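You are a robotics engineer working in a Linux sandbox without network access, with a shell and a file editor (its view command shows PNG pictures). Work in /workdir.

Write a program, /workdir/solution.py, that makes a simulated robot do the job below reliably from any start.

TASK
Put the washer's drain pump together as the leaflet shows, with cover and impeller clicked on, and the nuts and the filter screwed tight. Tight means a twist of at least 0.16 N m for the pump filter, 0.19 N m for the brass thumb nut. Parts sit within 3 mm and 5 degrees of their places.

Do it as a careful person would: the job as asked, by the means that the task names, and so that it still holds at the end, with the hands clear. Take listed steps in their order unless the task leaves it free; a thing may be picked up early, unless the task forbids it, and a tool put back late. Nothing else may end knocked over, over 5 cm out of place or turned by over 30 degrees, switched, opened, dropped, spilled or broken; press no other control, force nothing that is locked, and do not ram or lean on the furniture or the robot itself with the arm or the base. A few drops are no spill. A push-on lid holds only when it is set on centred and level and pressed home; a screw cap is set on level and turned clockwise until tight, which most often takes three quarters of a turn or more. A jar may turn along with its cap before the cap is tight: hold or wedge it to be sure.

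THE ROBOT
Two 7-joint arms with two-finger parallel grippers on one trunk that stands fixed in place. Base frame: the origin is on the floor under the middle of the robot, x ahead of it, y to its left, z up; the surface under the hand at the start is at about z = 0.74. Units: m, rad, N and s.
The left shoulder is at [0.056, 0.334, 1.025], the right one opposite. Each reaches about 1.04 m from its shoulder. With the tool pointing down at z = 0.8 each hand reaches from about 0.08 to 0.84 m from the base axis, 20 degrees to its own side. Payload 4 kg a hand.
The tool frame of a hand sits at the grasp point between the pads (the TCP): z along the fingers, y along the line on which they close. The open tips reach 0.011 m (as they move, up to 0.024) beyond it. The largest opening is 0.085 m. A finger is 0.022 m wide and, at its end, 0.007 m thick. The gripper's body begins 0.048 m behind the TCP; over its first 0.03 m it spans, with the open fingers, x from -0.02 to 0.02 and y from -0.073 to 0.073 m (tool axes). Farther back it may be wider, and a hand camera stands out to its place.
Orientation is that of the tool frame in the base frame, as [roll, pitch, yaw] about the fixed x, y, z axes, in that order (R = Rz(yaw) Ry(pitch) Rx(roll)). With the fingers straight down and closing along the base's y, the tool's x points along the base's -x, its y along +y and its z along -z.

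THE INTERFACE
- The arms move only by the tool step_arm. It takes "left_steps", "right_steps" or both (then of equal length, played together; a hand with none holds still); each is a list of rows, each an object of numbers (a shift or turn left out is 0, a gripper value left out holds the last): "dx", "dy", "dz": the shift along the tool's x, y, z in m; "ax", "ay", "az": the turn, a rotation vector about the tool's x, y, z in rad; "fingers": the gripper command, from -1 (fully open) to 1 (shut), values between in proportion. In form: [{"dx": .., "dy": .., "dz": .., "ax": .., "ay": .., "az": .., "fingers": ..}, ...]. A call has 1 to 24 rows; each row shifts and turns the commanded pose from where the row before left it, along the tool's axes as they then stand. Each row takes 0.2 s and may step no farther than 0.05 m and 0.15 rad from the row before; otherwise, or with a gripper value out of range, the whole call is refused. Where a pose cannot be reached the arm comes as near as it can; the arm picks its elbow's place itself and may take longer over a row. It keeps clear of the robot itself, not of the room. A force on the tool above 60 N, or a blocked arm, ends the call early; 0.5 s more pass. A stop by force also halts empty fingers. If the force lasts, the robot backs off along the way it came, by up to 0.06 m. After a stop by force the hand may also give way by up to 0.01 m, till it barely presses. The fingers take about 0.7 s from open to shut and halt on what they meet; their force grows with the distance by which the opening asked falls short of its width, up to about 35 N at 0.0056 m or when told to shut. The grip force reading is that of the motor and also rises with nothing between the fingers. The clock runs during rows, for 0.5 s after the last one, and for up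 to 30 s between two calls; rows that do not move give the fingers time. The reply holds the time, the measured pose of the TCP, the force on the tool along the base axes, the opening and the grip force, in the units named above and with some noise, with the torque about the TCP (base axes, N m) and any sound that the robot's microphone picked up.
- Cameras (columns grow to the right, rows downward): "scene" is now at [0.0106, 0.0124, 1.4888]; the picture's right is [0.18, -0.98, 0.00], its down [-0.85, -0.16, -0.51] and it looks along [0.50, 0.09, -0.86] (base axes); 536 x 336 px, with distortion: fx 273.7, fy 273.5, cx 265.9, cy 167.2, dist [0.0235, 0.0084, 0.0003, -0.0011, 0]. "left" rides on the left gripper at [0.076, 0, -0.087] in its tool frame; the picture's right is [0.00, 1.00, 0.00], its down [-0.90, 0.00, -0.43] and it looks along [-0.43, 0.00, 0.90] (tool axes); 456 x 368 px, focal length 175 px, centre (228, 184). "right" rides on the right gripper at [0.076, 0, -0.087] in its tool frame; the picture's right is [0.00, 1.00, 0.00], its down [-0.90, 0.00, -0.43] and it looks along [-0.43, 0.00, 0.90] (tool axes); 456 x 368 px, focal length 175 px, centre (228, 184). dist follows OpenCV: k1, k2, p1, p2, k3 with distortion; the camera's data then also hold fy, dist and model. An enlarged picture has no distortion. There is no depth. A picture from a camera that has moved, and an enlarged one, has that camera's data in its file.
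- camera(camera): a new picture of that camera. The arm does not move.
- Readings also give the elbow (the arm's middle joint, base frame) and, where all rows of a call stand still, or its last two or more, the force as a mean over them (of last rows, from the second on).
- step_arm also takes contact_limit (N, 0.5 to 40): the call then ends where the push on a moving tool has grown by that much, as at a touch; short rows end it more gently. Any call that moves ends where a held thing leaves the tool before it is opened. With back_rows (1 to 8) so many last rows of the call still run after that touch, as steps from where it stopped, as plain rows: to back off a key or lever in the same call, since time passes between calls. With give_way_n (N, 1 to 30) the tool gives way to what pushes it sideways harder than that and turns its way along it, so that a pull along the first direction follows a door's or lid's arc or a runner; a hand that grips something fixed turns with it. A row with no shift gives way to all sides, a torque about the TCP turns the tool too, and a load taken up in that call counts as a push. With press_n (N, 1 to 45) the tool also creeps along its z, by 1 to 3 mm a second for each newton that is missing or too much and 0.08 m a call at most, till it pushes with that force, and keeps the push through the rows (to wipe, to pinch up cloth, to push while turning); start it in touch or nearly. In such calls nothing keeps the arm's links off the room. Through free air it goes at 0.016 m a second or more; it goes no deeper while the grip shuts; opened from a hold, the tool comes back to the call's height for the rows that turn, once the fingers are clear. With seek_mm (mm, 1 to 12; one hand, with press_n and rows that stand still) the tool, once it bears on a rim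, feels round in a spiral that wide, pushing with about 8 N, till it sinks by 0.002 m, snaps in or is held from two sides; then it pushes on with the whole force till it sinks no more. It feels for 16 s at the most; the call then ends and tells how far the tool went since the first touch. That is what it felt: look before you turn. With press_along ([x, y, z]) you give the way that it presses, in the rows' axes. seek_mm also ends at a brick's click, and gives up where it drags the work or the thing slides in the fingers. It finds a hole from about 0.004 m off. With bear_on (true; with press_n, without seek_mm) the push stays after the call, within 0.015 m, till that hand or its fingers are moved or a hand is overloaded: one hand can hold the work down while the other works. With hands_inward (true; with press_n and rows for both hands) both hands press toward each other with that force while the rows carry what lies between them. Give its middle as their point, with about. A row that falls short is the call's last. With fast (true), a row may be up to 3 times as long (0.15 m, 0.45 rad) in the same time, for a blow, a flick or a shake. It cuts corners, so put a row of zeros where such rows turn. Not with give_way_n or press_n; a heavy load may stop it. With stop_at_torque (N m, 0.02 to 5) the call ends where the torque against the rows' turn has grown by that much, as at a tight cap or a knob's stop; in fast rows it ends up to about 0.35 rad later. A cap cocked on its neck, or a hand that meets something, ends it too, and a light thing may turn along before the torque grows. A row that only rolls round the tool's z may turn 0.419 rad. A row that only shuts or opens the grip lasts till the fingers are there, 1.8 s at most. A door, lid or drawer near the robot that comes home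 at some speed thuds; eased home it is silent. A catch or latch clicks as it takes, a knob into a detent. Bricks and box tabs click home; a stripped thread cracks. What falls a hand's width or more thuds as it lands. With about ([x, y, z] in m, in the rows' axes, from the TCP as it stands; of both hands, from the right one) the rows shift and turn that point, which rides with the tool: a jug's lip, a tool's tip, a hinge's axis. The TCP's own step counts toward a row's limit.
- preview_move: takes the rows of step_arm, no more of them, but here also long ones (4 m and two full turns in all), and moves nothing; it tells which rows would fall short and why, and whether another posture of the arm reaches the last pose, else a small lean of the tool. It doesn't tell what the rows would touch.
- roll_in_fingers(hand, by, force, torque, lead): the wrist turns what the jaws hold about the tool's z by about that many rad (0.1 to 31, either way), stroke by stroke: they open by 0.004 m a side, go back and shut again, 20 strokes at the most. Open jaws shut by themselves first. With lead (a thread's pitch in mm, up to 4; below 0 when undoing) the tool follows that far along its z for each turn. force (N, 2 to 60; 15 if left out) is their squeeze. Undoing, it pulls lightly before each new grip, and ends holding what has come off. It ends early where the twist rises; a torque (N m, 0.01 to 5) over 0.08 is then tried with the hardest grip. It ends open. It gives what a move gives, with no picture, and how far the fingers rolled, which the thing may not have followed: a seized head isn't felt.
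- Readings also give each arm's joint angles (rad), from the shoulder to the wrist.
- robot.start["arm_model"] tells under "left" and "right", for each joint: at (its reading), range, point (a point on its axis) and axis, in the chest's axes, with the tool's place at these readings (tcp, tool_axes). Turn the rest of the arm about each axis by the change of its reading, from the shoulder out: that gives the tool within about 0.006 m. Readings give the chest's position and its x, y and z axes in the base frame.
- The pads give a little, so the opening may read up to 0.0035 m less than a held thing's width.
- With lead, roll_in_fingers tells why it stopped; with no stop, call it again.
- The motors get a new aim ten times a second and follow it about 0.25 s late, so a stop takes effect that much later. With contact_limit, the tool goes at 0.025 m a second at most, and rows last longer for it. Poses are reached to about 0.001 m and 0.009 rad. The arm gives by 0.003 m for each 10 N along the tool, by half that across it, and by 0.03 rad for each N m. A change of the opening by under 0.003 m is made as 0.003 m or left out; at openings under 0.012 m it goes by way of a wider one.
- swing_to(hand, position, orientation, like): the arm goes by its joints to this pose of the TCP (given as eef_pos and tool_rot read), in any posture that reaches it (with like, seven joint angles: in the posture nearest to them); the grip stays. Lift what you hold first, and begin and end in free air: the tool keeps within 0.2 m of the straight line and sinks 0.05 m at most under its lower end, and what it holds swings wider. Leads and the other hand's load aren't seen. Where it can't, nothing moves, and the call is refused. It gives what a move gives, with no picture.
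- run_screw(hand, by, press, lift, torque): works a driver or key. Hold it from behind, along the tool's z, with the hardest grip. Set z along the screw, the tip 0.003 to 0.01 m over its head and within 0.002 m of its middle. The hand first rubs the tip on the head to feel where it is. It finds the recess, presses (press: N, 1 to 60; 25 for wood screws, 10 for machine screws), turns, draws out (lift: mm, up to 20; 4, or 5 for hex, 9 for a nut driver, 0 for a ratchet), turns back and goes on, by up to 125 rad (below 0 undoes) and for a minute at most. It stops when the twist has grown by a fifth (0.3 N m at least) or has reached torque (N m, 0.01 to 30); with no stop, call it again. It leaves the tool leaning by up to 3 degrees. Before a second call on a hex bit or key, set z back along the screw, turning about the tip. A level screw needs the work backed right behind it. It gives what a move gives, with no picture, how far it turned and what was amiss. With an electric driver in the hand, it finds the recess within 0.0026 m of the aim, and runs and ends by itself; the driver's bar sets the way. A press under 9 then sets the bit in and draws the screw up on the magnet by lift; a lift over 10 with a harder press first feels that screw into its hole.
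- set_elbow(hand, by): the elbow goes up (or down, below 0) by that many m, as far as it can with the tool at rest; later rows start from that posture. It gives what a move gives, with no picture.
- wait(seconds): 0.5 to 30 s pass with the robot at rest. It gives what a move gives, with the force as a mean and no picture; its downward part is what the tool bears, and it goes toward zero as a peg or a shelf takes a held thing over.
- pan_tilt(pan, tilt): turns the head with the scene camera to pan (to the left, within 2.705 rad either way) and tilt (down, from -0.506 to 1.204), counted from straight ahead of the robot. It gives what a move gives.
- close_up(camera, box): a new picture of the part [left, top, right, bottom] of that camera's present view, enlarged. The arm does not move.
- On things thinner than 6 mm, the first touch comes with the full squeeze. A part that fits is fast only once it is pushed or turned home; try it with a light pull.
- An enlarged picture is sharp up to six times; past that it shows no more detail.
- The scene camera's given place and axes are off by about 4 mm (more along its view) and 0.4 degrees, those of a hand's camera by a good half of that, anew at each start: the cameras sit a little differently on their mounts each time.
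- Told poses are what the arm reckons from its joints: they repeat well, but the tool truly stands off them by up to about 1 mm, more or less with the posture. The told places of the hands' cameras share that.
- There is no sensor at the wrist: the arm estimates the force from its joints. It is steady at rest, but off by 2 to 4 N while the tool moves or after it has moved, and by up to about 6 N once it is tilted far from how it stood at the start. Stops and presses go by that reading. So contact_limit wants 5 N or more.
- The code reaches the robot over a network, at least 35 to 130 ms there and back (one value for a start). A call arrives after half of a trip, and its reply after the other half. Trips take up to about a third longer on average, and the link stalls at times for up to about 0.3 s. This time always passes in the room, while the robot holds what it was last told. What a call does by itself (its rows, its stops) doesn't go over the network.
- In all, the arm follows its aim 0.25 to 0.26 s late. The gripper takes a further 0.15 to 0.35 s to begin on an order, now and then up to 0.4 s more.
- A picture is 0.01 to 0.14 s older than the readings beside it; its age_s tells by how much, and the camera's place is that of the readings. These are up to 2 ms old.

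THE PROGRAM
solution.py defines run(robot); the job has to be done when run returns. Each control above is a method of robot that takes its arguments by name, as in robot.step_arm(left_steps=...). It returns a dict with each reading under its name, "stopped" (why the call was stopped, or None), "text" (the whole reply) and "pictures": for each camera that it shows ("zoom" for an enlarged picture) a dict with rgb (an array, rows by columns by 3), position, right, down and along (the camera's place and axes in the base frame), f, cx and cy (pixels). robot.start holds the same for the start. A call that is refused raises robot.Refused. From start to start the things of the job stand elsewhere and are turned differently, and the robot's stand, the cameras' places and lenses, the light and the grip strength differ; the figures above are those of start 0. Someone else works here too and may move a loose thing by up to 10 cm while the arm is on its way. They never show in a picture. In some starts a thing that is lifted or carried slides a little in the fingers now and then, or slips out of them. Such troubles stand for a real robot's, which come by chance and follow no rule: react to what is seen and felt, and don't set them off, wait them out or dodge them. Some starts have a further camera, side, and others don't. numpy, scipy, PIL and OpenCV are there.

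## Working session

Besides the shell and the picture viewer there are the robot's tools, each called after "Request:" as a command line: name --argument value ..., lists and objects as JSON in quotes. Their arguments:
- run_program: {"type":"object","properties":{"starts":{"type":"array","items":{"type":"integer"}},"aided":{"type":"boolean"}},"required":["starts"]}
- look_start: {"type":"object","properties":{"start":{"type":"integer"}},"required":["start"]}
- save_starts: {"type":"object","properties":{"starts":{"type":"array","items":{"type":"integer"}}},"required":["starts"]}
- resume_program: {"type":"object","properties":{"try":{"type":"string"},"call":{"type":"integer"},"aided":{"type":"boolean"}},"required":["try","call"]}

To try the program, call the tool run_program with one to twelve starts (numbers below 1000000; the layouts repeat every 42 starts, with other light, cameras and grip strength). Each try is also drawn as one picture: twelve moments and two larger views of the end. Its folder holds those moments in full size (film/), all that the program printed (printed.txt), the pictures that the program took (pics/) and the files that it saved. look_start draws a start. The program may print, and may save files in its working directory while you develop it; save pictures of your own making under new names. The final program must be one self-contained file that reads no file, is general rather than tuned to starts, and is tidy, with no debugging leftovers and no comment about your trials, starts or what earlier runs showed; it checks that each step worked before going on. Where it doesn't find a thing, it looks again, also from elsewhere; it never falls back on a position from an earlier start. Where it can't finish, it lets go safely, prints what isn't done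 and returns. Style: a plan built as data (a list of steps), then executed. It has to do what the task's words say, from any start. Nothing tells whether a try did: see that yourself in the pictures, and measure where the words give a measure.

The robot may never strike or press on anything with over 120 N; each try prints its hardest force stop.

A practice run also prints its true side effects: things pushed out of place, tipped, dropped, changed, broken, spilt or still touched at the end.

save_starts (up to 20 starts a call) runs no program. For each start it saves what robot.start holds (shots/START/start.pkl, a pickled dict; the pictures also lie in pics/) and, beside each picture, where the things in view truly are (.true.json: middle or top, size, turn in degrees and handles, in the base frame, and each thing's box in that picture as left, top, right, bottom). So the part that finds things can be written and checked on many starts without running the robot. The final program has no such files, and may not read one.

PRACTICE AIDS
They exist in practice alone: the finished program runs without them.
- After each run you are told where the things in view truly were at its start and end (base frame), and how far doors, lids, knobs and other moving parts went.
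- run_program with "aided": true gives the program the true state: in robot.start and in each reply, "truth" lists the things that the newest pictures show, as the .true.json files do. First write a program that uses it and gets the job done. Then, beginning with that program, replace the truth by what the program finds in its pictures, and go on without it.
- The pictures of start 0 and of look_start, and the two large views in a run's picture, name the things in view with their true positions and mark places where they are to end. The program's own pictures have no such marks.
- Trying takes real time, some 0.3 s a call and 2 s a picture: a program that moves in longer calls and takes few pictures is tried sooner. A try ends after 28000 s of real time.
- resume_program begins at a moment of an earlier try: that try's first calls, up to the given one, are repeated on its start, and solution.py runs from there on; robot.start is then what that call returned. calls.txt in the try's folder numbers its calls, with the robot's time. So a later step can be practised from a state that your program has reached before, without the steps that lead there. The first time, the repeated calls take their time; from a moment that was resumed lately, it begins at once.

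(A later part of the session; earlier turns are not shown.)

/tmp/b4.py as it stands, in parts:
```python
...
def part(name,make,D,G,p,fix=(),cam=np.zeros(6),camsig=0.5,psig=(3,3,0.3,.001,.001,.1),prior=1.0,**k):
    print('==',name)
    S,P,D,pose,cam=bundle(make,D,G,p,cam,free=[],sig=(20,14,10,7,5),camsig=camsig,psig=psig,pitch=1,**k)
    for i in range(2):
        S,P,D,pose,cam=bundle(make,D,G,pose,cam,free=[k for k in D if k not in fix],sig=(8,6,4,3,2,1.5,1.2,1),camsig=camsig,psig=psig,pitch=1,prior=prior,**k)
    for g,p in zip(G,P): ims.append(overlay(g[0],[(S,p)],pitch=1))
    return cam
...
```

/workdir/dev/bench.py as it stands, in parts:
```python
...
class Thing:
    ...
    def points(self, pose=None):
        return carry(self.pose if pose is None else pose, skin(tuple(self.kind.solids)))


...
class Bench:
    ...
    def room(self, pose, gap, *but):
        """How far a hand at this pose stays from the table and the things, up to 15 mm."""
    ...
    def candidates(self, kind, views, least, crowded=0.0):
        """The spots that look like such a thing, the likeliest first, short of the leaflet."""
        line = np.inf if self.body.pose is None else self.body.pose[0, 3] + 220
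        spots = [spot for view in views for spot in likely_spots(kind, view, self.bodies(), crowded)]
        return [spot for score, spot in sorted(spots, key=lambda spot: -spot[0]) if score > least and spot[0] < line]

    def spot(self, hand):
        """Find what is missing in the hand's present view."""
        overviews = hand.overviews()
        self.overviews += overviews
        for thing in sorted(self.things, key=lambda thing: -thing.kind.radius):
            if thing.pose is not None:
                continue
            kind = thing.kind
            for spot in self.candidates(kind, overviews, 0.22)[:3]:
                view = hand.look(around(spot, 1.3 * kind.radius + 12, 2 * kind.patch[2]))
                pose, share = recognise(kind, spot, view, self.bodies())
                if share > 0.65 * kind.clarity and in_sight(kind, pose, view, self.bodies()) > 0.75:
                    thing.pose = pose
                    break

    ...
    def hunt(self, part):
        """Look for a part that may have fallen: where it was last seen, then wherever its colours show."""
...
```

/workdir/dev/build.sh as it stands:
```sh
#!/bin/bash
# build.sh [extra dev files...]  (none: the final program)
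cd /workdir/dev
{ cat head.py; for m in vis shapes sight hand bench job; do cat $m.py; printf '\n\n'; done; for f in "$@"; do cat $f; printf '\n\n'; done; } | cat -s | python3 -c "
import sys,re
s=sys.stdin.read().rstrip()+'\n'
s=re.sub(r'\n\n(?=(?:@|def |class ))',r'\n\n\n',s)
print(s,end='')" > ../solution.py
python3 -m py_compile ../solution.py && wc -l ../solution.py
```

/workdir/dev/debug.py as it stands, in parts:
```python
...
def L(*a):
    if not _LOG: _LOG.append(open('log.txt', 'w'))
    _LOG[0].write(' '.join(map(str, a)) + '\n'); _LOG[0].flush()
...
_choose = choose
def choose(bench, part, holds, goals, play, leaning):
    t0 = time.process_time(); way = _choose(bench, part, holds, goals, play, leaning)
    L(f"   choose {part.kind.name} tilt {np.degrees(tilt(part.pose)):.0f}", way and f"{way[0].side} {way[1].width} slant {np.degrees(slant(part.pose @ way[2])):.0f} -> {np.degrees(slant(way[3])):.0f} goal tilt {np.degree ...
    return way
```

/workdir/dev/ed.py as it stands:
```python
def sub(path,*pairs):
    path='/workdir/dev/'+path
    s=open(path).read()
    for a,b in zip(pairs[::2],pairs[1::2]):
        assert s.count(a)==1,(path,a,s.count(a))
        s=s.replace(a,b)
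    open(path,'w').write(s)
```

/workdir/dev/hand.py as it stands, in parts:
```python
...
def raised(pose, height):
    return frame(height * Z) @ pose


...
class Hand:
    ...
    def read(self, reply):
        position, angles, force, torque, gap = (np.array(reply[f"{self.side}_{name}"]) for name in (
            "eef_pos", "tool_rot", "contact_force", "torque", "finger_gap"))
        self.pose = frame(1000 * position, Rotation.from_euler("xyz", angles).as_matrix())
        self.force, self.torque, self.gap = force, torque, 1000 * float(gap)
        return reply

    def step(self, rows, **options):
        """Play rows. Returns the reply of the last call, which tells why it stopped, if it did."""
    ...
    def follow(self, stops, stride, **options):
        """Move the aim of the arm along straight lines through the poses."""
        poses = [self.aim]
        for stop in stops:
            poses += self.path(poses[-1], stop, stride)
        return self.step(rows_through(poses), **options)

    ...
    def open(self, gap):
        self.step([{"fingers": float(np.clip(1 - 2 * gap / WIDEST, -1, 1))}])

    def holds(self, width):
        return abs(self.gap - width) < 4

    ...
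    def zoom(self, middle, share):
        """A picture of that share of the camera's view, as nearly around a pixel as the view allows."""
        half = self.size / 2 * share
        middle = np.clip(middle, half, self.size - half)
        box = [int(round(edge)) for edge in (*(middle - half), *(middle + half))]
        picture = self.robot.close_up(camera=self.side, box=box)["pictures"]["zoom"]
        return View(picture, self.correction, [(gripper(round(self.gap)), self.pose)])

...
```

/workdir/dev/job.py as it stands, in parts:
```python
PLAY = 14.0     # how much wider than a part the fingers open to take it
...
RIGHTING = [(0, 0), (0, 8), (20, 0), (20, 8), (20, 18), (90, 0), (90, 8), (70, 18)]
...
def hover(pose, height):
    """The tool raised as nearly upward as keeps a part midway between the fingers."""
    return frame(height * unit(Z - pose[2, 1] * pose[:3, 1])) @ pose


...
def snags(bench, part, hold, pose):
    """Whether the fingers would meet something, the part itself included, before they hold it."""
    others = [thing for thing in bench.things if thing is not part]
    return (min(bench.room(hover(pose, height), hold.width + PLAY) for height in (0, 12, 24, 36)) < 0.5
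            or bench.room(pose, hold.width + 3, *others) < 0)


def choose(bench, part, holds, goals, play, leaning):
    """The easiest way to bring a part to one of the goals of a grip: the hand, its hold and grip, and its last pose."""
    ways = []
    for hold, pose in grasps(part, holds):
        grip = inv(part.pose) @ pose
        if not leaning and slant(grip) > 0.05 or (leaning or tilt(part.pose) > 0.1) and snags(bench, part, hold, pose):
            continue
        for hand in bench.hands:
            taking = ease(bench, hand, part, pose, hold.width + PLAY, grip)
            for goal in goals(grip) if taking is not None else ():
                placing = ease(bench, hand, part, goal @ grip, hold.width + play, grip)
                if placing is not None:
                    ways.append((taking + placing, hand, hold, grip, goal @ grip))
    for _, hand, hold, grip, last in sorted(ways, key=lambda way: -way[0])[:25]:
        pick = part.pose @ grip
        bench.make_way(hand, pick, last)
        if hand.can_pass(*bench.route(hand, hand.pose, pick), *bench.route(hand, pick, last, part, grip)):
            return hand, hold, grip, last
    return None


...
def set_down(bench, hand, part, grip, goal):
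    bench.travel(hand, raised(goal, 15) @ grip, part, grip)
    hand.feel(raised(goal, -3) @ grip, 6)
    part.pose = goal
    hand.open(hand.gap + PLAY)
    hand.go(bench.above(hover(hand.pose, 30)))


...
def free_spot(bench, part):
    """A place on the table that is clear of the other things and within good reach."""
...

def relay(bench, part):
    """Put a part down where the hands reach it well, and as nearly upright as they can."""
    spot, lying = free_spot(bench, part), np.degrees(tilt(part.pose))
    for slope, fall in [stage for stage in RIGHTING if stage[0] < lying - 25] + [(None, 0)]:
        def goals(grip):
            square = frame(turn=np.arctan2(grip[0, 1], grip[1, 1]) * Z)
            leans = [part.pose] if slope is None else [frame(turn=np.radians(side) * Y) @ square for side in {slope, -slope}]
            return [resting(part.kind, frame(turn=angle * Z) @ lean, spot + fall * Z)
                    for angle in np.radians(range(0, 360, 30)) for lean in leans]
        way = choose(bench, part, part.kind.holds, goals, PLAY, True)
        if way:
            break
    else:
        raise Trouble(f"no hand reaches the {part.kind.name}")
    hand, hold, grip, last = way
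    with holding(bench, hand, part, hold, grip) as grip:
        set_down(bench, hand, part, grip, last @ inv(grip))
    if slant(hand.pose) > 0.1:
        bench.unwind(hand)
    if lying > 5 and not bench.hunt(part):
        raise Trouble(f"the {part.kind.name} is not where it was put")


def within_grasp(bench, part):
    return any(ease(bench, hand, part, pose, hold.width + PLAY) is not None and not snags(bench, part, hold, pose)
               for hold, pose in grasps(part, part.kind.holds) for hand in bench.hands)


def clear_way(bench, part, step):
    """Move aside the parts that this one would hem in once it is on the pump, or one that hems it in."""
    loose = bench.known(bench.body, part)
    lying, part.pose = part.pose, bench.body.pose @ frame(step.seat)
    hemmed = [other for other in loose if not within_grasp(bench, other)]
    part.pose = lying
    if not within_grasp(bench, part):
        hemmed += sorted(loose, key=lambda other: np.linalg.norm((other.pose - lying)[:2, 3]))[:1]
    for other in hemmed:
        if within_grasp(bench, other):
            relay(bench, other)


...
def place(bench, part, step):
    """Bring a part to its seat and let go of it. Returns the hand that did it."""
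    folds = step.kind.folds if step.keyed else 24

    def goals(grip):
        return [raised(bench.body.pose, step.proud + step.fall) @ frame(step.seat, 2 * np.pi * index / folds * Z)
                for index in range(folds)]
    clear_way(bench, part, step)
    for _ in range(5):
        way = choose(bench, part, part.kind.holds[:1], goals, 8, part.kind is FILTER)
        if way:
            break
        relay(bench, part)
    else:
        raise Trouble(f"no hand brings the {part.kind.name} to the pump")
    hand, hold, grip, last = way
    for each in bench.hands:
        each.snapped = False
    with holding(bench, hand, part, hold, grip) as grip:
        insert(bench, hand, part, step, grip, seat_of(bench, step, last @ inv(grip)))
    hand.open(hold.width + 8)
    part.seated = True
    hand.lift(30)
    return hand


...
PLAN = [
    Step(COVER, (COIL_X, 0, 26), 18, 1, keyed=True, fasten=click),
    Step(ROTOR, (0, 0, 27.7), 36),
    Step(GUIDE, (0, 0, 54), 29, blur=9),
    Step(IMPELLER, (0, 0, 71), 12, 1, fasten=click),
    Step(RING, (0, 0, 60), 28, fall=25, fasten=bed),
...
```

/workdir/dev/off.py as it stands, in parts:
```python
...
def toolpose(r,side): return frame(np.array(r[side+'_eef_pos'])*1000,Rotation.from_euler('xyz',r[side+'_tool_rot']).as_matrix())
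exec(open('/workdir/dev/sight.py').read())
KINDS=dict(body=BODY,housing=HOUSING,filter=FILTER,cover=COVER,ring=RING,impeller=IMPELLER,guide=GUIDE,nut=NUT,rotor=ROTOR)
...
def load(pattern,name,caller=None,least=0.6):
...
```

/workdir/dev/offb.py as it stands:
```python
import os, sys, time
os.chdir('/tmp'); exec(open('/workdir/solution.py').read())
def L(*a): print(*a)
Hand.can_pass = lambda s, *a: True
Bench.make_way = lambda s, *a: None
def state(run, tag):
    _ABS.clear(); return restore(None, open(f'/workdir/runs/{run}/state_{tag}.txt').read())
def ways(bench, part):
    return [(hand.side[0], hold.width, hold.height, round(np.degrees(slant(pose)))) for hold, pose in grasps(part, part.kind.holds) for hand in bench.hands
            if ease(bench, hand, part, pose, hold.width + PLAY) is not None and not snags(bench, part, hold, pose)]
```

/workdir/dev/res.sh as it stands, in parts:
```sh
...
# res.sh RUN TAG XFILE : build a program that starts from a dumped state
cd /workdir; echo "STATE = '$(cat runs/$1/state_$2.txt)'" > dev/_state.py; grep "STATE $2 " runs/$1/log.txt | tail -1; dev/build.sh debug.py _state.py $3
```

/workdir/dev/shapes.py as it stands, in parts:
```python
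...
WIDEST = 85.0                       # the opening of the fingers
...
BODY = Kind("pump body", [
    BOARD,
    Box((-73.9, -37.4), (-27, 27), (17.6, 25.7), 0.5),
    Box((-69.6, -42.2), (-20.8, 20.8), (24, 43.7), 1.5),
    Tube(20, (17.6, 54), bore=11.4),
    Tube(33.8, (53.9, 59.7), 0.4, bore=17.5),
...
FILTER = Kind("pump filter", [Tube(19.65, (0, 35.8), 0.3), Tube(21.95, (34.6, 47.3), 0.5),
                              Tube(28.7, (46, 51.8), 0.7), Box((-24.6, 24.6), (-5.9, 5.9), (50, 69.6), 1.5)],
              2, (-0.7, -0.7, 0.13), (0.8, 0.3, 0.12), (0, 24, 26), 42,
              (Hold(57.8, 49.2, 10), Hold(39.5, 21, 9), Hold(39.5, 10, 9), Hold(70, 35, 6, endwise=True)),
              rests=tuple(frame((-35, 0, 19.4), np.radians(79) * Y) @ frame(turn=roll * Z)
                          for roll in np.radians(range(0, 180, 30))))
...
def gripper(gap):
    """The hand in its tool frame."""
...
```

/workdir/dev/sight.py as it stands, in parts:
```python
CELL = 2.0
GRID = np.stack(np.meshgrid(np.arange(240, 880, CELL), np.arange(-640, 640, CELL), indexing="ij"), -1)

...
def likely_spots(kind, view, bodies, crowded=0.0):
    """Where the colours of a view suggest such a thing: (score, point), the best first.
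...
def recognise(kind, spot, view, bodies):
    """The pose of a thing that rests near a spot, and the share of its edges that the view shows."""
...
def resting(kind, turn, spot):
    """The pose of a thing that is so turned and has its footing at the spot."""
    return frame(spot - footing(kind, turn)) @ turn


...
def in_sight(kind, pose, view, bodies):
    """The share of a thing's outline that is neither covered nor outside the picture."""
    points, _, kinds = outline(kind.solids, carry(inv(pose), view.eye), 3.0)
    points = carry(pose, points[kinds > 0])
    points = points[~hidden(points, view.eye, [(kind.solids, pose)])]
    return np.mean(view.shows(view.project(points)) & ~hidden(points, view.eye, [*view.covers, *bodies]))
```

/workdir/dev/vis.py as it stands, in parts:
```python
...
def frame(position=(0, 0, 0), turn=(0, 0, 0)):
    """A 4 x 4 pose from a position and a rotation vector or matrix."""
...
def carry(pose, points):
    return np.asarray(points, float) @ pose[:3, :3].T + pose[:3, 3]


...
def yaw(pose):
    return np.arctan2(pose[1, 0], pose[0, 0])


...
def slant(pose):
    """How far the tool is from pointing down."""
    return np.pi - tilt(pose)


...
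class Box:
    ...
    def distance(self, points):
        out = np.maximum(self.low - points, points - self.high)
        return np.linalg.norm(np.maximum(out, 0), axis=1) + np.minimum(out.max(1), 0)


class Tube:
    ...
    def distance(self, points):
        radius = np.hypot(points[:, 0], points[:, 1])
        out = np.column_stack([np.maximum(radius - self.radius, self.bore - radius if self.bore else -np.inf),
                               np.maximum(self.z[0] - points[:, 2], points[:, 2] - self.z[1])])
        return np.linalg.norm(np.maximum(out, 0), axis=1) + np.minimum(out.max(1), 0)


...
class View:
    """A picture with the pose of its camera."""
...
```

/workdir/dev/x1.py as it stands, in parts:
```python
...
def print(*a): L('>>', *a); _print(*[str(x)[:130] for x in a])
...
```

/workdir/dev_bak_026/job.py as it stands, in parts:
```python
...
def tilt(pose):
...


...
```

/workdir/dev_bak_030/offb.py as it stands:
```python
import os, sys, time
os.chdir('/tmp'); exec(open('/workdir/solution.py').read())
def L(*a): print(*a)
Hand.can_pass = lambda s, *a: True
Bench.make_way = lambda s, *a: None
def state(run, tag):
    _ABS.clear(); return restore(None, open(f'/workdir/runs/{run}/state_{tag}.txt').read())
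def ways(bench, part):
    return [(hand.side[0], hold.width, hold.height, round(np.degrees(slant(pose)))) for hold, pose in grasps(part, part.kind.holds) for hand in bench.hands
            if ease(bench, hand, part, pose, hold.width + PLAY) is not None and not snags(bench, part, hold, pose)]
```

```bash
cd /workdir/runs; for r in 029_start* 030_start*; do echo $r $(grep -h "choose pump filter" $r/log.txt | sed 's/.*filter tilt//; s/goal tilt//' | tr '\n' ';' | cut -c1-150) $(grep -c "lower False" $r/log.txt); done; cat /tmp/t8.out | cut -c1-120
```

```text
029_start10 79 None 1s; 79 None 1s; 79 None 1s; 79 None 1s; 79 None 1s; 79 None 1s; 79 None 1s; 79 None 1s; 79 None 1s; 79 None 1s; 79 None 1s; 79 None 1s; 79 No 0
029_start11 79 right 57.8 slant 24 -> 55 0 0s; 0
029_start12 79 left 57.8 slant 48 -> 31 0 1s; 1
029_start13 79 right 57.8 slant 36 -> 43 0 1s; 0
029_start14 79 left 57.8 slant 48 -> 31 0 1s; 1
029_start15 79 right 57.8 slant 48 -> 31 0 1s; 0
029_start16 79 left 57.8 slant 48 -> 31 0 1s; 0
029_start6 79 right 57.8 slant 48 -> 31 0 1s; 0
029_start8 79 right 57.8 slant 48 -> 31 0 1s; 0
029_start9 79 right 57.8 slant 24 -> 55 0 1s; 0
030_start0 79 left 57.8 slant 36 -> 43 0 1s; 0
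030_start1 79 left 57.8 slant 48 -> 31 0 1s; 0
030_start10 79 None 1s; 79 None 2s; 79 None 2s; 79 None 2s; 79 None 2s; 79 None 2s; 79 right 39.5 slant 50 -> 50 79 2s; 79 left 57.8 slant 48 -> 31 0 1s; 0
030_start12 79 left 57.8 slant 48 -> 31 0 1s; 0
030_start17 0
030_start18 0
030_start19 79 None 0s; 79 None 1s; 79 None 1s; 79 right 39.5 slant 0 -> 59 20 2s; 79 right 57.8 slant 24 -> 55 0 1s; 79 None 0s; 79 right 39.5 slant 19 -> 66 0
030_start2 79 left 57.8 slant 39 -> 42 0 1s; 0
030_start4 79 right 57.8 slant 48 -> 31 0 1s; 0
030_start7 79 None 0s; 79 None 1s; 79 None 1s; 79 right 39.5 slant 0 -> 59 20 2s; 79 right 57.8 slant 48 -> 31 0 0s; 0
028_start10/fallen030.pkl rotor dist 19 share 0.80 (was 0.80) tilt 90 true 90 3s
028_start10/fallen032.pkl rotor dist 0 share 0.83 (was 0.84) tilt 0 true 0 4s
028_start10/fallen045.pkl guide dist 0 share 0.84 (was 0.84) tilt 0 true 0 7s
028_start10/fallen058.pkl impeller dist 0 share 0.87 (was 0.87) tilt 0 true 0 16s
028_start10/fallen072.pkl nut dist 1 share 0.82 (was 0.82) tilt 0 true 0 6s
028_start10/fallen074.pkl nut dist 1 share 0.87 (was 0.87) tilt 0 true 0 7s
028_start11/fallen025.pkl cover dist 3 share 0.96 (was 0.95) tilt 180 true 180 18s
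028_start11/fallen045.pkl rotor dist 10 share 0.80 (was 0.80) tilt 90 true 90 5s
028_start11/fallen047.pkl rotor dist 3 share 0.78 (was 0.97) tilt 0 true 0 5s
028_start11/fallen049.pkl rotor dist 17 share 0.88 (was 0.88) tilt 90 true 90 7s
028_start11/fallen070.pkl rotor dist 23 share 0.83 (was 0.82) tilt 90 true 90 6s
028_start11/fallen072.pkl rotor dist 2 share 0.91 (was 0.91) tilt 0 true 0 8s
028_start11/fallen083.pkl guide dist 2 share 0.89 (was 0.89) tilt 0 true 0 10s
028_start11/fallen094.pkl impeller dist 2 share 0.94 (was 0.88) tilt 180 true 180 28s
028_start11/fallen096.pkl impeller dist 59 share 0.92 (was 0.93) tilt 90 true 179 25s
028_start11/fallen098.pkl impeller dist 61 share 0.94 (was 0.94) tilt 0 true 179 26s
028_start11/fallen109.pkl nut dist 69 share 0.79 (was 0.79) tilt 180 true 0 10s
028_start11/fallen119.pkl nut dist 69 share 0.82 (was 0.81) tilt 180 true 0 9s
028_start11/fallen129.pkl nut dist 69 share 0.79 (was 0.78) tilt 180 true 0 9s
028_start11/fallen139.pkl nut dist 69 share 0.89 (was 0.89) tilt 180 true 0 10s
028_start11/fallen149.pkl nut dist 69 share 0.86 (was 0.86) tilt 180 true 0 9s
028_start9/fallen035.pkl cover dist 3 share 0.90 (was 0.92) tilt 90 true 90 28s
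028_start9/fallen037.pkl cover dist 1 share 0.93 (was 0.93) tilt 0 true 0 24s
028_start9/fallen059.pkl rotor dist 16 share 0.87 (was 0.87) tilt 90 true 90 7s
028_start9/fallen061.pkl rotor dist 15 share 0.83 (was 0.83) tilt 90 true 90 7s
028_start9/fallen063.pkl rotor dist 3 share 0.87 (was 0.87) tilt 0 true 0 7s
028_start9/fallen076.pkl guide dist 2 share 0.86 (was 0.86) tilt 0 true 0 10s
```

```bash
cd /workdir/dev; python3 - <<'E'
exec(open('/workdir/dev/ed.py').read())
sub('sight.py', 'np.arange(240, 880, CELL)', 'np.arange(180, 900, CELL)')
sub('bench.py', "for spot in self.candidates(kind, overviews, 0.22)[:3]:", "for spot in self.candidates(kind, overviews, 0.1 if thing is self.body else 0.22)[:3]:")
sub('job.py', '''    others = [thing for thing in bench.things if thing is not part]
    return (min(bench.room(hover(pose, height), hold.width + PLAY) for height in (0, 12, 24, 36)) < 0.5
            or bench.room(pose, hold.width + 3, *others) < 0)


def choose(bench, part, holds, goals, play, leaning):
    """The easiest way to bring a part to one of the goals of a grip: the hand, its hold and grip, and its last pose."""
    ways = []
''', '''    others, own = [thing for thing in bench.things if thing is not part], carry(inv(pose), part.points())
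    return (min(bench.room(hover(pose, height), hold.width + PLAY) for height in (0, 12, 24, 36)) < 0.5
            or bench.room(pose, hold.width + 3, *others) < 0
            or any(solid.distance(carry(inv(solid.at), own)).min() < 0 for solid in gripper(round(hold.width + 3))))


def ways_to(bench, part, holds, goals, play, leaning):
    """The ways to bring a part to one of the goals of a grip, the easiest first: merit, hand, hold, grip, last pose."""
    ways = []
''', '''                    ways.append((taking + placing, hand, hold, grip, goal @ grip))
    for _, hand, hold, grip, last in sorted(ways, key=lambda way: -way[0])[:25]:
''', '''                    ways.append((taking + placing - 0.2 * holds.index(hold), hand, hold, grip, goal @ grip))
    return sorted(ways, key=lambda way: -way[0])


def ways_to_seat(bench, part, step):
    folds = step.kind.folds if step.keyed else 24
    seats = [raised(bench.body.pose, step.proud + step.fall) @ frame(step.seat, 2 * np.pi * index / folds * Z)
             for index in range(folds)]
    return ways_to(bench, part, part.kind.holds[:1], lambda grip: seats, 8, part.kind is FILTER)


def choose(bench, part, ways):
    """The first of the ways that the arm can follow."""
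    for _, hand, hold, grip, last in ways[:25]:
''', '''    part.pose = goal
    hand.open(hand.gap + PLAY)
''', '''    part.pose, gap = goal, hand.gap + PLAY
    while hand.gap > 30 and gap < WIDEST and bench.room(hand.pose, gap + 7) > 2:
        gap += 7
    hand.open(gap)
''', '''def relay(bench, part):
    """Put a part down where the hands reach it well, and as nearly upright as they can."""
    spot, lying = free_spot(bench, part), np.degrees(tilt(part.pose))
    for slope, fall in [stage for stage in RIGHTING if stage[0] < lying - 25] + [(None, 0)]:
        def goals(grip):
            square = frame(turn=np.arctan2(grip[0, 1], grip[1, 1]) * Z)
            leans = [part.pose] if slope is None else [frame(turn=np.radians(side) * Y) @ square for side in {slope, -slope}]
            return [resting(part.kind, frame(turn=angle * Z) @ lean, spot + fall * Z)
                    for angle in np.radians(range(0, 360, 30)) for lean in leans]
        way = choose(bench, part, part.kind.holds, goals, PLAY, True)
        if way:
''', '''def landings(bench, part):
    """Functions from a grip to the poses in which a part may be let go at a free spot, the best first."""
    kind, spot, lying = part.kind, free_spot(bench, part), part.pose
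    spins = [frame(turn=angle * Z) for angle in np.radians(range(0, 360, 30))]
    for slope, fall in RIGHTING:
        def righted(grip):
            square = frame(turn=np.arctan2(grip[0, 1], grip[1, 1]) * Z)
            return [resting(kind, spin @ frame(turn=np.radians(side) * Y) @ square, spot + fall * Z)
                    for spin in spins for side in {slope, -slope}]
        if slope < np.degrees(abs(tilt(lying) - tilt(kind.rests[0]))) - 25:
            yield righted

    def onward(pose):
        part.pose = pose
        ways = ways_to_seat(bench, part, next(step for step in PLAN if step.kind is kind))
        part.pose = lying
        return ways[0][0] if ways else -np.inf
    turned = sorted((resting(kind, spin @ lying, spot) for spin in spins), key=onward, reverse=True)
    yield lambda grip: turned[:5]
    yield lambda grip: turned


def relay(bench, part):
    """Put a part down where the hands reach it well, and set it up if it has fallen over."""
    upright = tilt(part.pose) < 0.1
    for goals in landings(bench, part):
        way = choose(bench, part, ways_to(bench, part, part.kind.holds, goals, PLAY, True))
        if way:
''', '''    if lying > 5 and not bench.hunt(part):''', '''    if not upright and not bench.hunt(part):''',
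'''    folds = step.kind.folds if step.keyed else 24

    def goals(grip):
        return [raised(bench.body.pose, step.proud + step.fall) @ frame(step.seat, 2 * np.pi * index / folds * Z)
                for index in range(folds)]
    clear_way(bench, part, step)
    for _ in range(5):
        way = choose(bench, part, part.kind.holds[:1], goals, 8, part.kind is FILTER)
''', '''    clear_way(bench, part, step)
    for _ in range(5):
        way = choose(bench, part, ways_to_seat(bench, part, step))
''')
sub('debug.py', '''def choose(bench, part, holds, goals, play, leaning):
    t0 = time.process_time(); way = _choose(bench, part, holds, goals, play, leaning)
    L(f"   choose {part.kind.name} tilt {np.degrees(tilt(part.pose)):.0f}", way and f"{way[0].side} {way[1].width} slant''', '''def choose(bench, part, ways):
    t0 = time.process_time(); way = _choose(bench, part, ways)
    L(f"   choose {part.kind.name} tilt {np.degrees(tilt(part.pose)):.0f} of {len(ways)}", way and f"{way[0].side} {way[1].width}@{way[1].height} slant''')
E
./build.sh debug.py; cat /tmp/t8.out | cut -c1-120 | tail -n +28
```

```text
1621 ../solution.py
028_start9/fallen089.pkl impeller dist 94 share 0.95 (was 0.90) tilt 180 true 84 17s
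028_start9/fallen091.pkl impeller dist 2 share 0.91 (was 0.90) tilt 90 true 90 17s
028_start9/fallen093.pkl impeller dist 2 share 0.92 (was 0.92) tilt 0 true 0 16s
028_start9/fallen108.pkl nut dist 3 share 0.88 (was 0.88) tilt 0 true 0 6s
028_start9/fallen110.pkl nut dist 302 share 0.81 (was 0.81) tilt 0 true 0 7s
028_start9/fallen112.pkl nut dist 301 share 0.82 (was 0.82) tilt 0 true 0 7s
028_start9/fallen114.pkl nut dist 301 share 0.86 (was 0.86) tilt 0 true 0 7s
028_start9/fallen116.pkl nut dist 301 share 0.85 (was 0.85) tilt 0 true 0 6s
029_start10/fallen058.pkl filter dist 9 share 0.82 (was 0.73) tilt 79 true 79 15s
029_start11/fallen025.pkl cover dist 2 share 1.00 (was 1.00) tilt 0 true 0 16s
```

```bash
cd /workdir/dev; cat > /tmp/t10.py <<'E'
exec(open('/workdir/dev/offb.py').read())
def L(*a): pass
for run, tag in (('030_start19', 'done7'), ('030_start7', 'done7'), ('030_start18', 'done4'), ('029_start10', 'done7')):
    b = state(run, tag); part = b.things[1]; step = PLAN[int(tag[-1]) + 1]
    t0 = time.process_time()
    print(run, part.kind.name, part.pose[:2, 3], 'direct', len(ways_to_seat(b, part, step)), 'grasp', within_grasp(b, part))
    for i, goals in enumerate(landings(b, part)):
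        w = ways_to(b, part, part.kind.holds, goals, PLAY, True)
        print('  stage', i, len(w), [(x[1].side[0], x[2].width, x[2].height, round(x[0], 1), round(np.degrees(slant(x[4])))) for x in w[:4]], f'{time.process_time() - t0:.0f}s')
        if w:
            part.pose = w[0][4] @ inv(w[0][3]); v = ways_to_seat(b, part, step)
            print('   onward', [(x[1].side[0], round(np.degrees(slant(part.pose @ x[3]))), round(np.degrees(slant(x[4])))) for x in v[:2]]); break
E
timeout 550 python3 /tmp/t10.py 2>&1 | tail -20; cat /tmp/t8.out | cut -c1-120 | tail -n +38
```

```text
030_start19 pump filter [ 678.4 -100. ] direct 0 grasp True
  stage 0 59 [('r', 39.5, 21, np.float64(2.5), 12), ('r', 39.5, 21, np.float64(2.5), 12), ('r', 39.5, 21, np.float64(2.0), 12), ('r', 39.5, 10, np.float64(1.4), 12)] 15s
   onward [('l', 48, 31), ('l', 48, 31)]
030_start7 pump filter [ 699.6 -224.3] direct 0 grasp True
  stage 0 224 [('r', 39.5, 21, np.float64(2.7), 0), ('r', 39.5, 21, np.float64(2.7), 0), ('r', 39.5, 10, np.float64(2.7), 0), ('r', 39.5, 10, np.float64(2.6), 0)] 13s
   onward [('l', 48, 31), ('l', 48, 31)]
030_start18 pump housing [ 610.  -127.2] direct 0 grasp True
  stage 0 1469 [('r', 56, 65, np.float64(3.9), 0), ('r', 56, 65, np.float64(3.9), 0), ('r', 56, 65, np.float64(3.9), 0), ('r', 56, 65, np.float64(3.9), 0)] 6s
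   onward [('l', 0, 0), ('l', 0, 0)]
029_start10 pump filter [717.7 -16.1] direct 0 grasp True
  stage 0 9 [('r', 39.5, 21, np.float64(-3.7), 50), ('r', 39.5, 21, np.float64(-3.9), 50), ('r', 39.5, 21, np.float64(-4.0), 50), ('r', 39.5, 21, np.float64(-4.1), 50)] 13s
   onward [('r', 48, 31), ('r', 48, 31)]
029_start11/fallen038.pkl cover dist 1 share 0.95 (was 0.95) tilt 0 true 0 17s
029_start11/fallen082.pkl nut dist 4 share 0.94 (was 0.94) tilt 180 true 180 6s
029_start11/fallen086.pkl nut dist 1 share 0.84 (was 0.84) tilt 0 true 0 5s
029_start14/fallen034.pkl guide dist 1 share 0.80 (was 0.80) tilt 0 true 0 10s
029_start6/fallen027.pkl guide dist 2 share 0.71 (was 0.75) tilt 0 true 0 28s
029_start6/fallen029.pkl guide dist 3 share 0.68 (was 0.73) tilt 17 true 0 29s
029_start9/fallen024.pkl cover dist 3 share 0.92 (was 0.92) tilt 0 true 0 25s
030_start0/fallen044.pkl nut dist 2 share 0.85 (was 0.85) tilt 0 true 0 8s
030_start0/fallen054.pkl nut dist 2 share 0.85 (was 0.84) tilt 0 true 0 8s
030_start0/fallen059.pkl nut dist 2 share 0.83 (was 0.83) tilt 0 true 0 8s
```

```bash
cd /workdir/dev; cat > /tmp/t11.py <<'E'
exec(open('/workdir/dev/offb.py').read())
def L(*a): pass
import json, glob
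from PIL import Image
def view(f):
    j = json.load(open(f)); j = j.get('camera', j) if isinstance(j.get('camera'), dict) else j
    j['rgb'] = np.array(Image.open(f[:-4] + 'png').convert('RGB')); return View(j)
for f in sorted(glob.glob('/workdir/runs/030_start17/pics/*zoom.json'))[:60]:
    v = view(f)
    if abs(v.f - 175 / 0.57) > 25: continue
    for s, p in likely_spots(BODY, v, [])[:1]:
        pose, share = recognise(BODY, p, v, [])
        print(f[-14:], round(s, 2), p, round(share, 2), pose[:3, 3], np.degrees(yaw(pose)).round(1), in_sight(BODY, pose, v, []).round(2))
E
timeout 550 python3 /tmp/t11.py 2>&1 | tail -20; ls /workdir/shots; cat /workdir/shots/17/pics/000_scene.json | head -40
```

```text
/009_zoom.json 0.19 [688.  22. 740.] 0.85 [701.2  19.1 739.8] -0.1 0.95
/021_zoom.json 0.16 [682.  12. 740.] 0.83 [698.8  18.3 740. ] -0.1 0.88
/051_zoom.json 0.11 [662.  26. 740.] 0.9 [701.3  18.5 739.7] -0.1 0.31
/053_zoom.json 0.16 [678.  12. 740.] 0.89 [701.3  18.8 739.8] -0.0 0.44
/058_zoom.json 0.19 [682.  24. 740.] 0.85 [698.5  18.6 739.9] 0.1 0.56
/065_zoom.json 0.2 [690.  26. 740.] 0.83 [701.9  19.1 740. ] 0.1 0.88
/068_zoom.json 0.19 [686.  14. 740.] 0.8 [699.7  18.2 740.2] -0.3 0.69
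/073_zoom.json 0.2 [286. 336. 740.] 0.24 [254.  301.6 740. ] -178.9 1.0
/074_zoom.json 0.22 [180. 288. 740.] 0.57 [166.6 322.1 739.9] -2.9 0.07
/081_zoom.json 0.2 [ 180. -296.  740.] 0.42 [ 165.5 -335.2  740. ] 9.8 0.06
/082_zoom.json 0.17 [ 234. -532.  740.] 0.35 [ 235.  -497.2  740.3] -0.2 0.81
/097_zoom.json 0.19 [688.  22. 740.] 0.87 [701.3  19.  740. ] -0.1 0.95
/109_zoom.json 0.16 [682.  12. 740.] 0.81 [698.7  18.4 739.8] -0.1 0.88
0
1
10
11
12
13
14
15
16
17
18
19
2
3
4
5
6
7
8
9
{"position": [0.0205, -0.0065, 1.4996], "right": [-0.0845, -0.9964, 0.0], "down": [-0.7741, 0.0657, -0.6296], "along": [0.6274, -0.0532, -0.7769], "f": 270.4, "cx": 265.9, "cy": 167.2, "fy": 270.2, "dist": [0.0235, 0.0084, 0.0003, -0.0011, 0], "model": "radial", "age_s": 0.03}
```

```bash
cd /workdir/dev
python3 - <<'E'
import pickle,numpy as np
np.set_printoptions(precision=4,suppress=True,linewidth=200)
for s in range(20):
    d=pickle.load(open(f'/workdir/shots/{s}/start.pkl','rb'))
    print(s,np.array(d['chest position']),np.array(d['arm_model']['left']['point'][1]),np.array(d['arm_model']['right']['point'][1]), np.array(d['left_eef_pos']), np.array(d['right_eef_pos']))
d=pickle.load(open(f'/workdir/shots/17/start.pkl','rb'))
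for k,v in d['arm_model']['left'].items(): print(k,np.array(v))
E
```

```text
0 [-0.0001 -0.      1.0248] [0.0564 0.334  0.    ] [ 0.0577 -0.3349  0.    ] [0.3997 0.227  1.1192] [ 0.4944 -0.225   1.0335]
1 [ 0.0001 -0.      1.0247] [0.0619 0.335  0.    ] [ 0.0614 -0.3352  0.    ] [0.518  0.4578 1.0434] [ 0.4496 -0.0969  1.0683]
2 [-0.0001 -0.      1.0248] [0.0639 0.3263 0.    ] [ 0.059  -0.3353  0.    ] [0.4592 0.2902 1.0325] [ 0.5093 -0.1897  1.0307]
3 [0.0001 0.     1.0248] [0.0592 0.3353 0.    ] [ 0.0597 -0.3354  0.    ] [0.392  0.2398 1.1198] [ 0.4263 -0.1703  1.1167]
4 [0.     0.0001 1.0248] [0.056  0.3336 0.    ] [ 0.0607 -0.3353  0.    ] [0.4445 0.3139 1.1043] [ 0.447  -0.1074  1.0574]
5 [0.0002 0.0001 1.0245] [0.0648 0.3275 0.    ] [ 0.0636 -0.334   0.    ] [0.4197 0.3454 1.1249] [ 0.3728 -0.0489  1.1015]
6 [0.     0.0001 1.0246] [0.0619 0.335  0.    ] [ 0.0626 -0.3347  0.    ] [0.4524 0.0818 1.1092] [ 0.5251 -0.3756  1.0413]
7 [-0.0001  0.0001  1.0251] [0.0608 0.3353 0.    ] [ 0.0591 -0.3353  0.    ] [0.4421 0.1255 1.0804] [ 0.4286 -0.1661  1.0634]
8 [-0.0001 -0.0002  1.0249] [0.0582 0.3351 0.    ] [ 0.0609 -0.3353  0.    ] [0.477  0.2603 1.031 ] [ 0.4462 -0.1106  1.0773]
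9 [ 0.0001 -0.0001  1.0247] [0.0598 0.3354 0.    ] [ 0.0609 -0.3353  0.    ] [0.4012 0.2245 1.1192] [ 0.5351 -0.0947  1.0172]
10 [ 0.0001 -0.      1.0248] [0.0594 0.3353 0.    ] [ 0.0589 -0.3353  0.    ] [0.4225 0.1805 1.1089] [ 0.5061 -0.1983  1.0433]
11 [ 0.0003 -0.0001  1.0248] [0.0593 0.3353 0.    ] [ 0.0605 -0.3354  0.    ] [0.4753 0.2635 1.083 ] [ 0.4401 -0.1327  1.0997]
12 [0.     0.0001 1.0249] [0.0572 0.3346 0.    ] [ 0.0617 -0.3351  0.    ] [0.4089 0.2098 1.0816] [ 0.4518 -0.0863  1.0941]
13 [-0.0002 -0.0001  1.0247] [0.0607 0.3353 0.    ] [ 0.0591 -0.3353  0.    ] [0.4379 0.1399 1.1084] [ 0.4285 -0.1669  1.0977]
14 [ 0.0002 -0.      1.0248] [0.0596 0.3354 0.    ] [ 0.0598 -0.3354  0.    ] [0.5352 0.5286 1.0183] [ 0.4853 -0.5425  1.0232]
15 [-0.0001  0.0002  1.025 ] [0.0638 0.3338 0.    ] [ 0.0602 -0.3354  0.    ] [0.4624 0.3689 1.0827] [ 0.4431 -0.1218  1.0515]
16 [ 0.     -0.0001  1.0247] [0.0645 0.3271 0.    ] [ 0.0599 -0.3354  0.    ] [0.4253 0.3392 1.0959] [ 0.4856 -0.5405  1.0294]
17 [-0.0001  0.      1.025 ] [0.0613 0.3352 0.    ] [ 0.0563 -0.3339  0.    ] [0.4487 0.0991 1.0707] [ 0.4584 -0.2917  1.0823]
18 [-0.     -0.0003  1.0247] [0.065  0.3279 0.    ] [ 0.0638 -0.3338  0.    ] [0.4027 0.3657 1.0943] [ 0.3752 -0.0213  1.1135]
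19 [ 0.0001 -0.      1.0247] [0.0597 0.3354 0.    ] [ 0.057  -0.3345  0.    ] [0.4338 0.1519 1.0744] [ 0.4774 -0.2602  1.0267]
at [ 0.2487  0.3751 -0.4304  1.3495  0.1546  1.4504  2.4717]
range [[-3.0543  3.0543]
 [-2.1991  2.1991]
 [-3.0543  3.0543]
 [ 0.0349  2.5307]
 [-3.0543  3.0543]
 [-2.042   2.042 ]
 [-3.0543  3.0543]]
point [[ 0.06    0.33   -0.1284]
 [ 0.0613  0.3352  0.    ]
 [ 0.1376  0.3224  0.1958]
 [ 0.2085  0.2984  0.3925]
 [ 0.3667  0.1648  0.3683]
 [ 0.4489  0.0992  0.3555]
 [ 0.4487  0.0991  0.1881]]
axis [[ 0.      0.     -1.    ]
 [ 0.2462  0.9692  0.    ]
 [ 0.3551 -0.0902  0.9305]
 [ 0.5999  0.7853 -0.1528]
 [ 0.7774 -0.6174 -0.1206]
 [ 0.6219  0.7831  0.    ]
 [-0.0003  0.0002 -1.    ]]
slides [False False False False False False False]
tcp [0.4487 0.0992 0.046 ]
tool_axes [[-1.      0.0012  0.0003]
 [ 0.0012  1.      0.0002]
 [-0.0003  0.0002 -1.    ]]
```

Request:
look_start --start 17

```text
t: 0.0
left_eef_pos: [0.4487, 0.0991, 1.0707]
left_tool_rot: [3.141, 0.0, 3.14]
left_contact_force: [0.0, 0.0, 0.0]
left_torque: [0.0, 0.0, 0.0]
left_finger_gap: 0.0853
left_gripper_force: 0.2
left_joint angles: [0.25, 0.375, -0.431, 1.349, 0.155, 1.45, 2.471]
left_elbow: [0.2092, 0.298, 1.4169]
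right_eef_pos: [0.4584, -0.2917, 1.0823]
right_tool_rot: [3.141, 0.0, 3.141]
right_contact_force: [0.0, 0.0, 0.0]
right_torque: [0.0, 0.0, 0.0]
right_finger_gap: 0.0853
right_gripper_force: 0.1
right_joint angles: [-0.756, 0.588, -1.478, 1.471, 0.586, 1.6, 2.457]
right_elbow: [0.2179, -0.4951, 1.3781]
chest position: [-0.0001, 0.0, 1.025]
chest axes: [[1.0, -0.0002, 0.0], [0.0002, 1.0, 0.0], [0.0, 0.0, 1.0]]
head pan, tilt: [-0.084, 0.89]
pictures: runs/031_start17/pics/000_scene.png, runs/031_start17/pics/000_right.png, runs/031_start17/pics/000_left.png, runs/031_start17/pics/000_side.png
```

View /workdir/runs/031_start17/pics/000_scene.png

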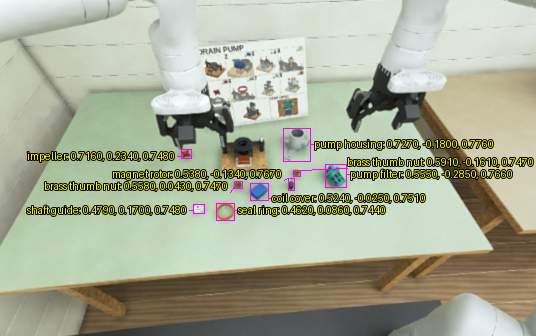

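```bash
cd /workdir/dev; python3 - <<'E'
import pickle,numpy as np
np.set_printoptions(precision=4,suppress=True,linewidth=200)
d=pickle.load(open(f'/workdir/shots/17/start.pkl','rb'))['arm_model']['left']
P=np.array(d['point'])*1000; A=np.array(d['axis'])
print(np.linalg.norm(np.diff(P,axis=0),axis=1), np.linalg.norm(P[3]-P[1]), np.linalg.norm(P[5]-P[3]), np.linalg.norm(np.array(d['tcp'])*1000-P[5]))
E
grep -h "pump filter" -A0 ../runs/030_start2/log.txt | head; grep -n "step_ . n2[0-4] {'stop_at" ../runs/030_start2/log.txt | tail -3 | cut -c1-220
```

```text
[128.5118 210.5307 210.4607 208.475  105.9436 167.4001] 420.80676087724635 314.39115763647044 309.50006462034867
   choose pump filter tilt 79 left 57.8 slant 39 -> 42 goal tilt 0 1s
--
   aim pump filter true-prior [ 0.1 -1.1 -0.5] tilt 1 vs 0 true-fit [ 1.  -0.6 -0.7] tilt 1 vs 1
--
   inspect pump filter 8.3 [0.6 0.3]
--
   inspect pump filter 8.2 [ 0.1 -0.5]
--
   inspect pump filter 0.6 [ 0.3 -0.6]
715:#689 t1062 step_ l n24 {'stop_at_torque': 0.3} p[649.5  19.5 178.8] h-102 f[ 0.9 -0.3  3. ] tz0.120 g12.1/39 j[-0.5  0.4  1.5  1.1] 
728:#702 t1089 step_ l n24 {'stop_at_torque': 0.3} p[649.5  20.1 176.8] h-94 f[-0.4 -0.1  2.4] tz0.190 g12.1/39 j[-0.5  0.4  1.5  1. ] stopped in row 24 (left hand): the torque grew by the amount asked
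759:#733 t1130 step_ l n24 {'stop_at_torque': 0.3} p[649.1  19.8 175.1] h-41 f[-0.8 -0.4  1.2] tz-0.110 g12.1/39 j[-0.3  0.2  1.5  0.1] stopped in row 17 (left hand): the torque grew by the amount asked
```

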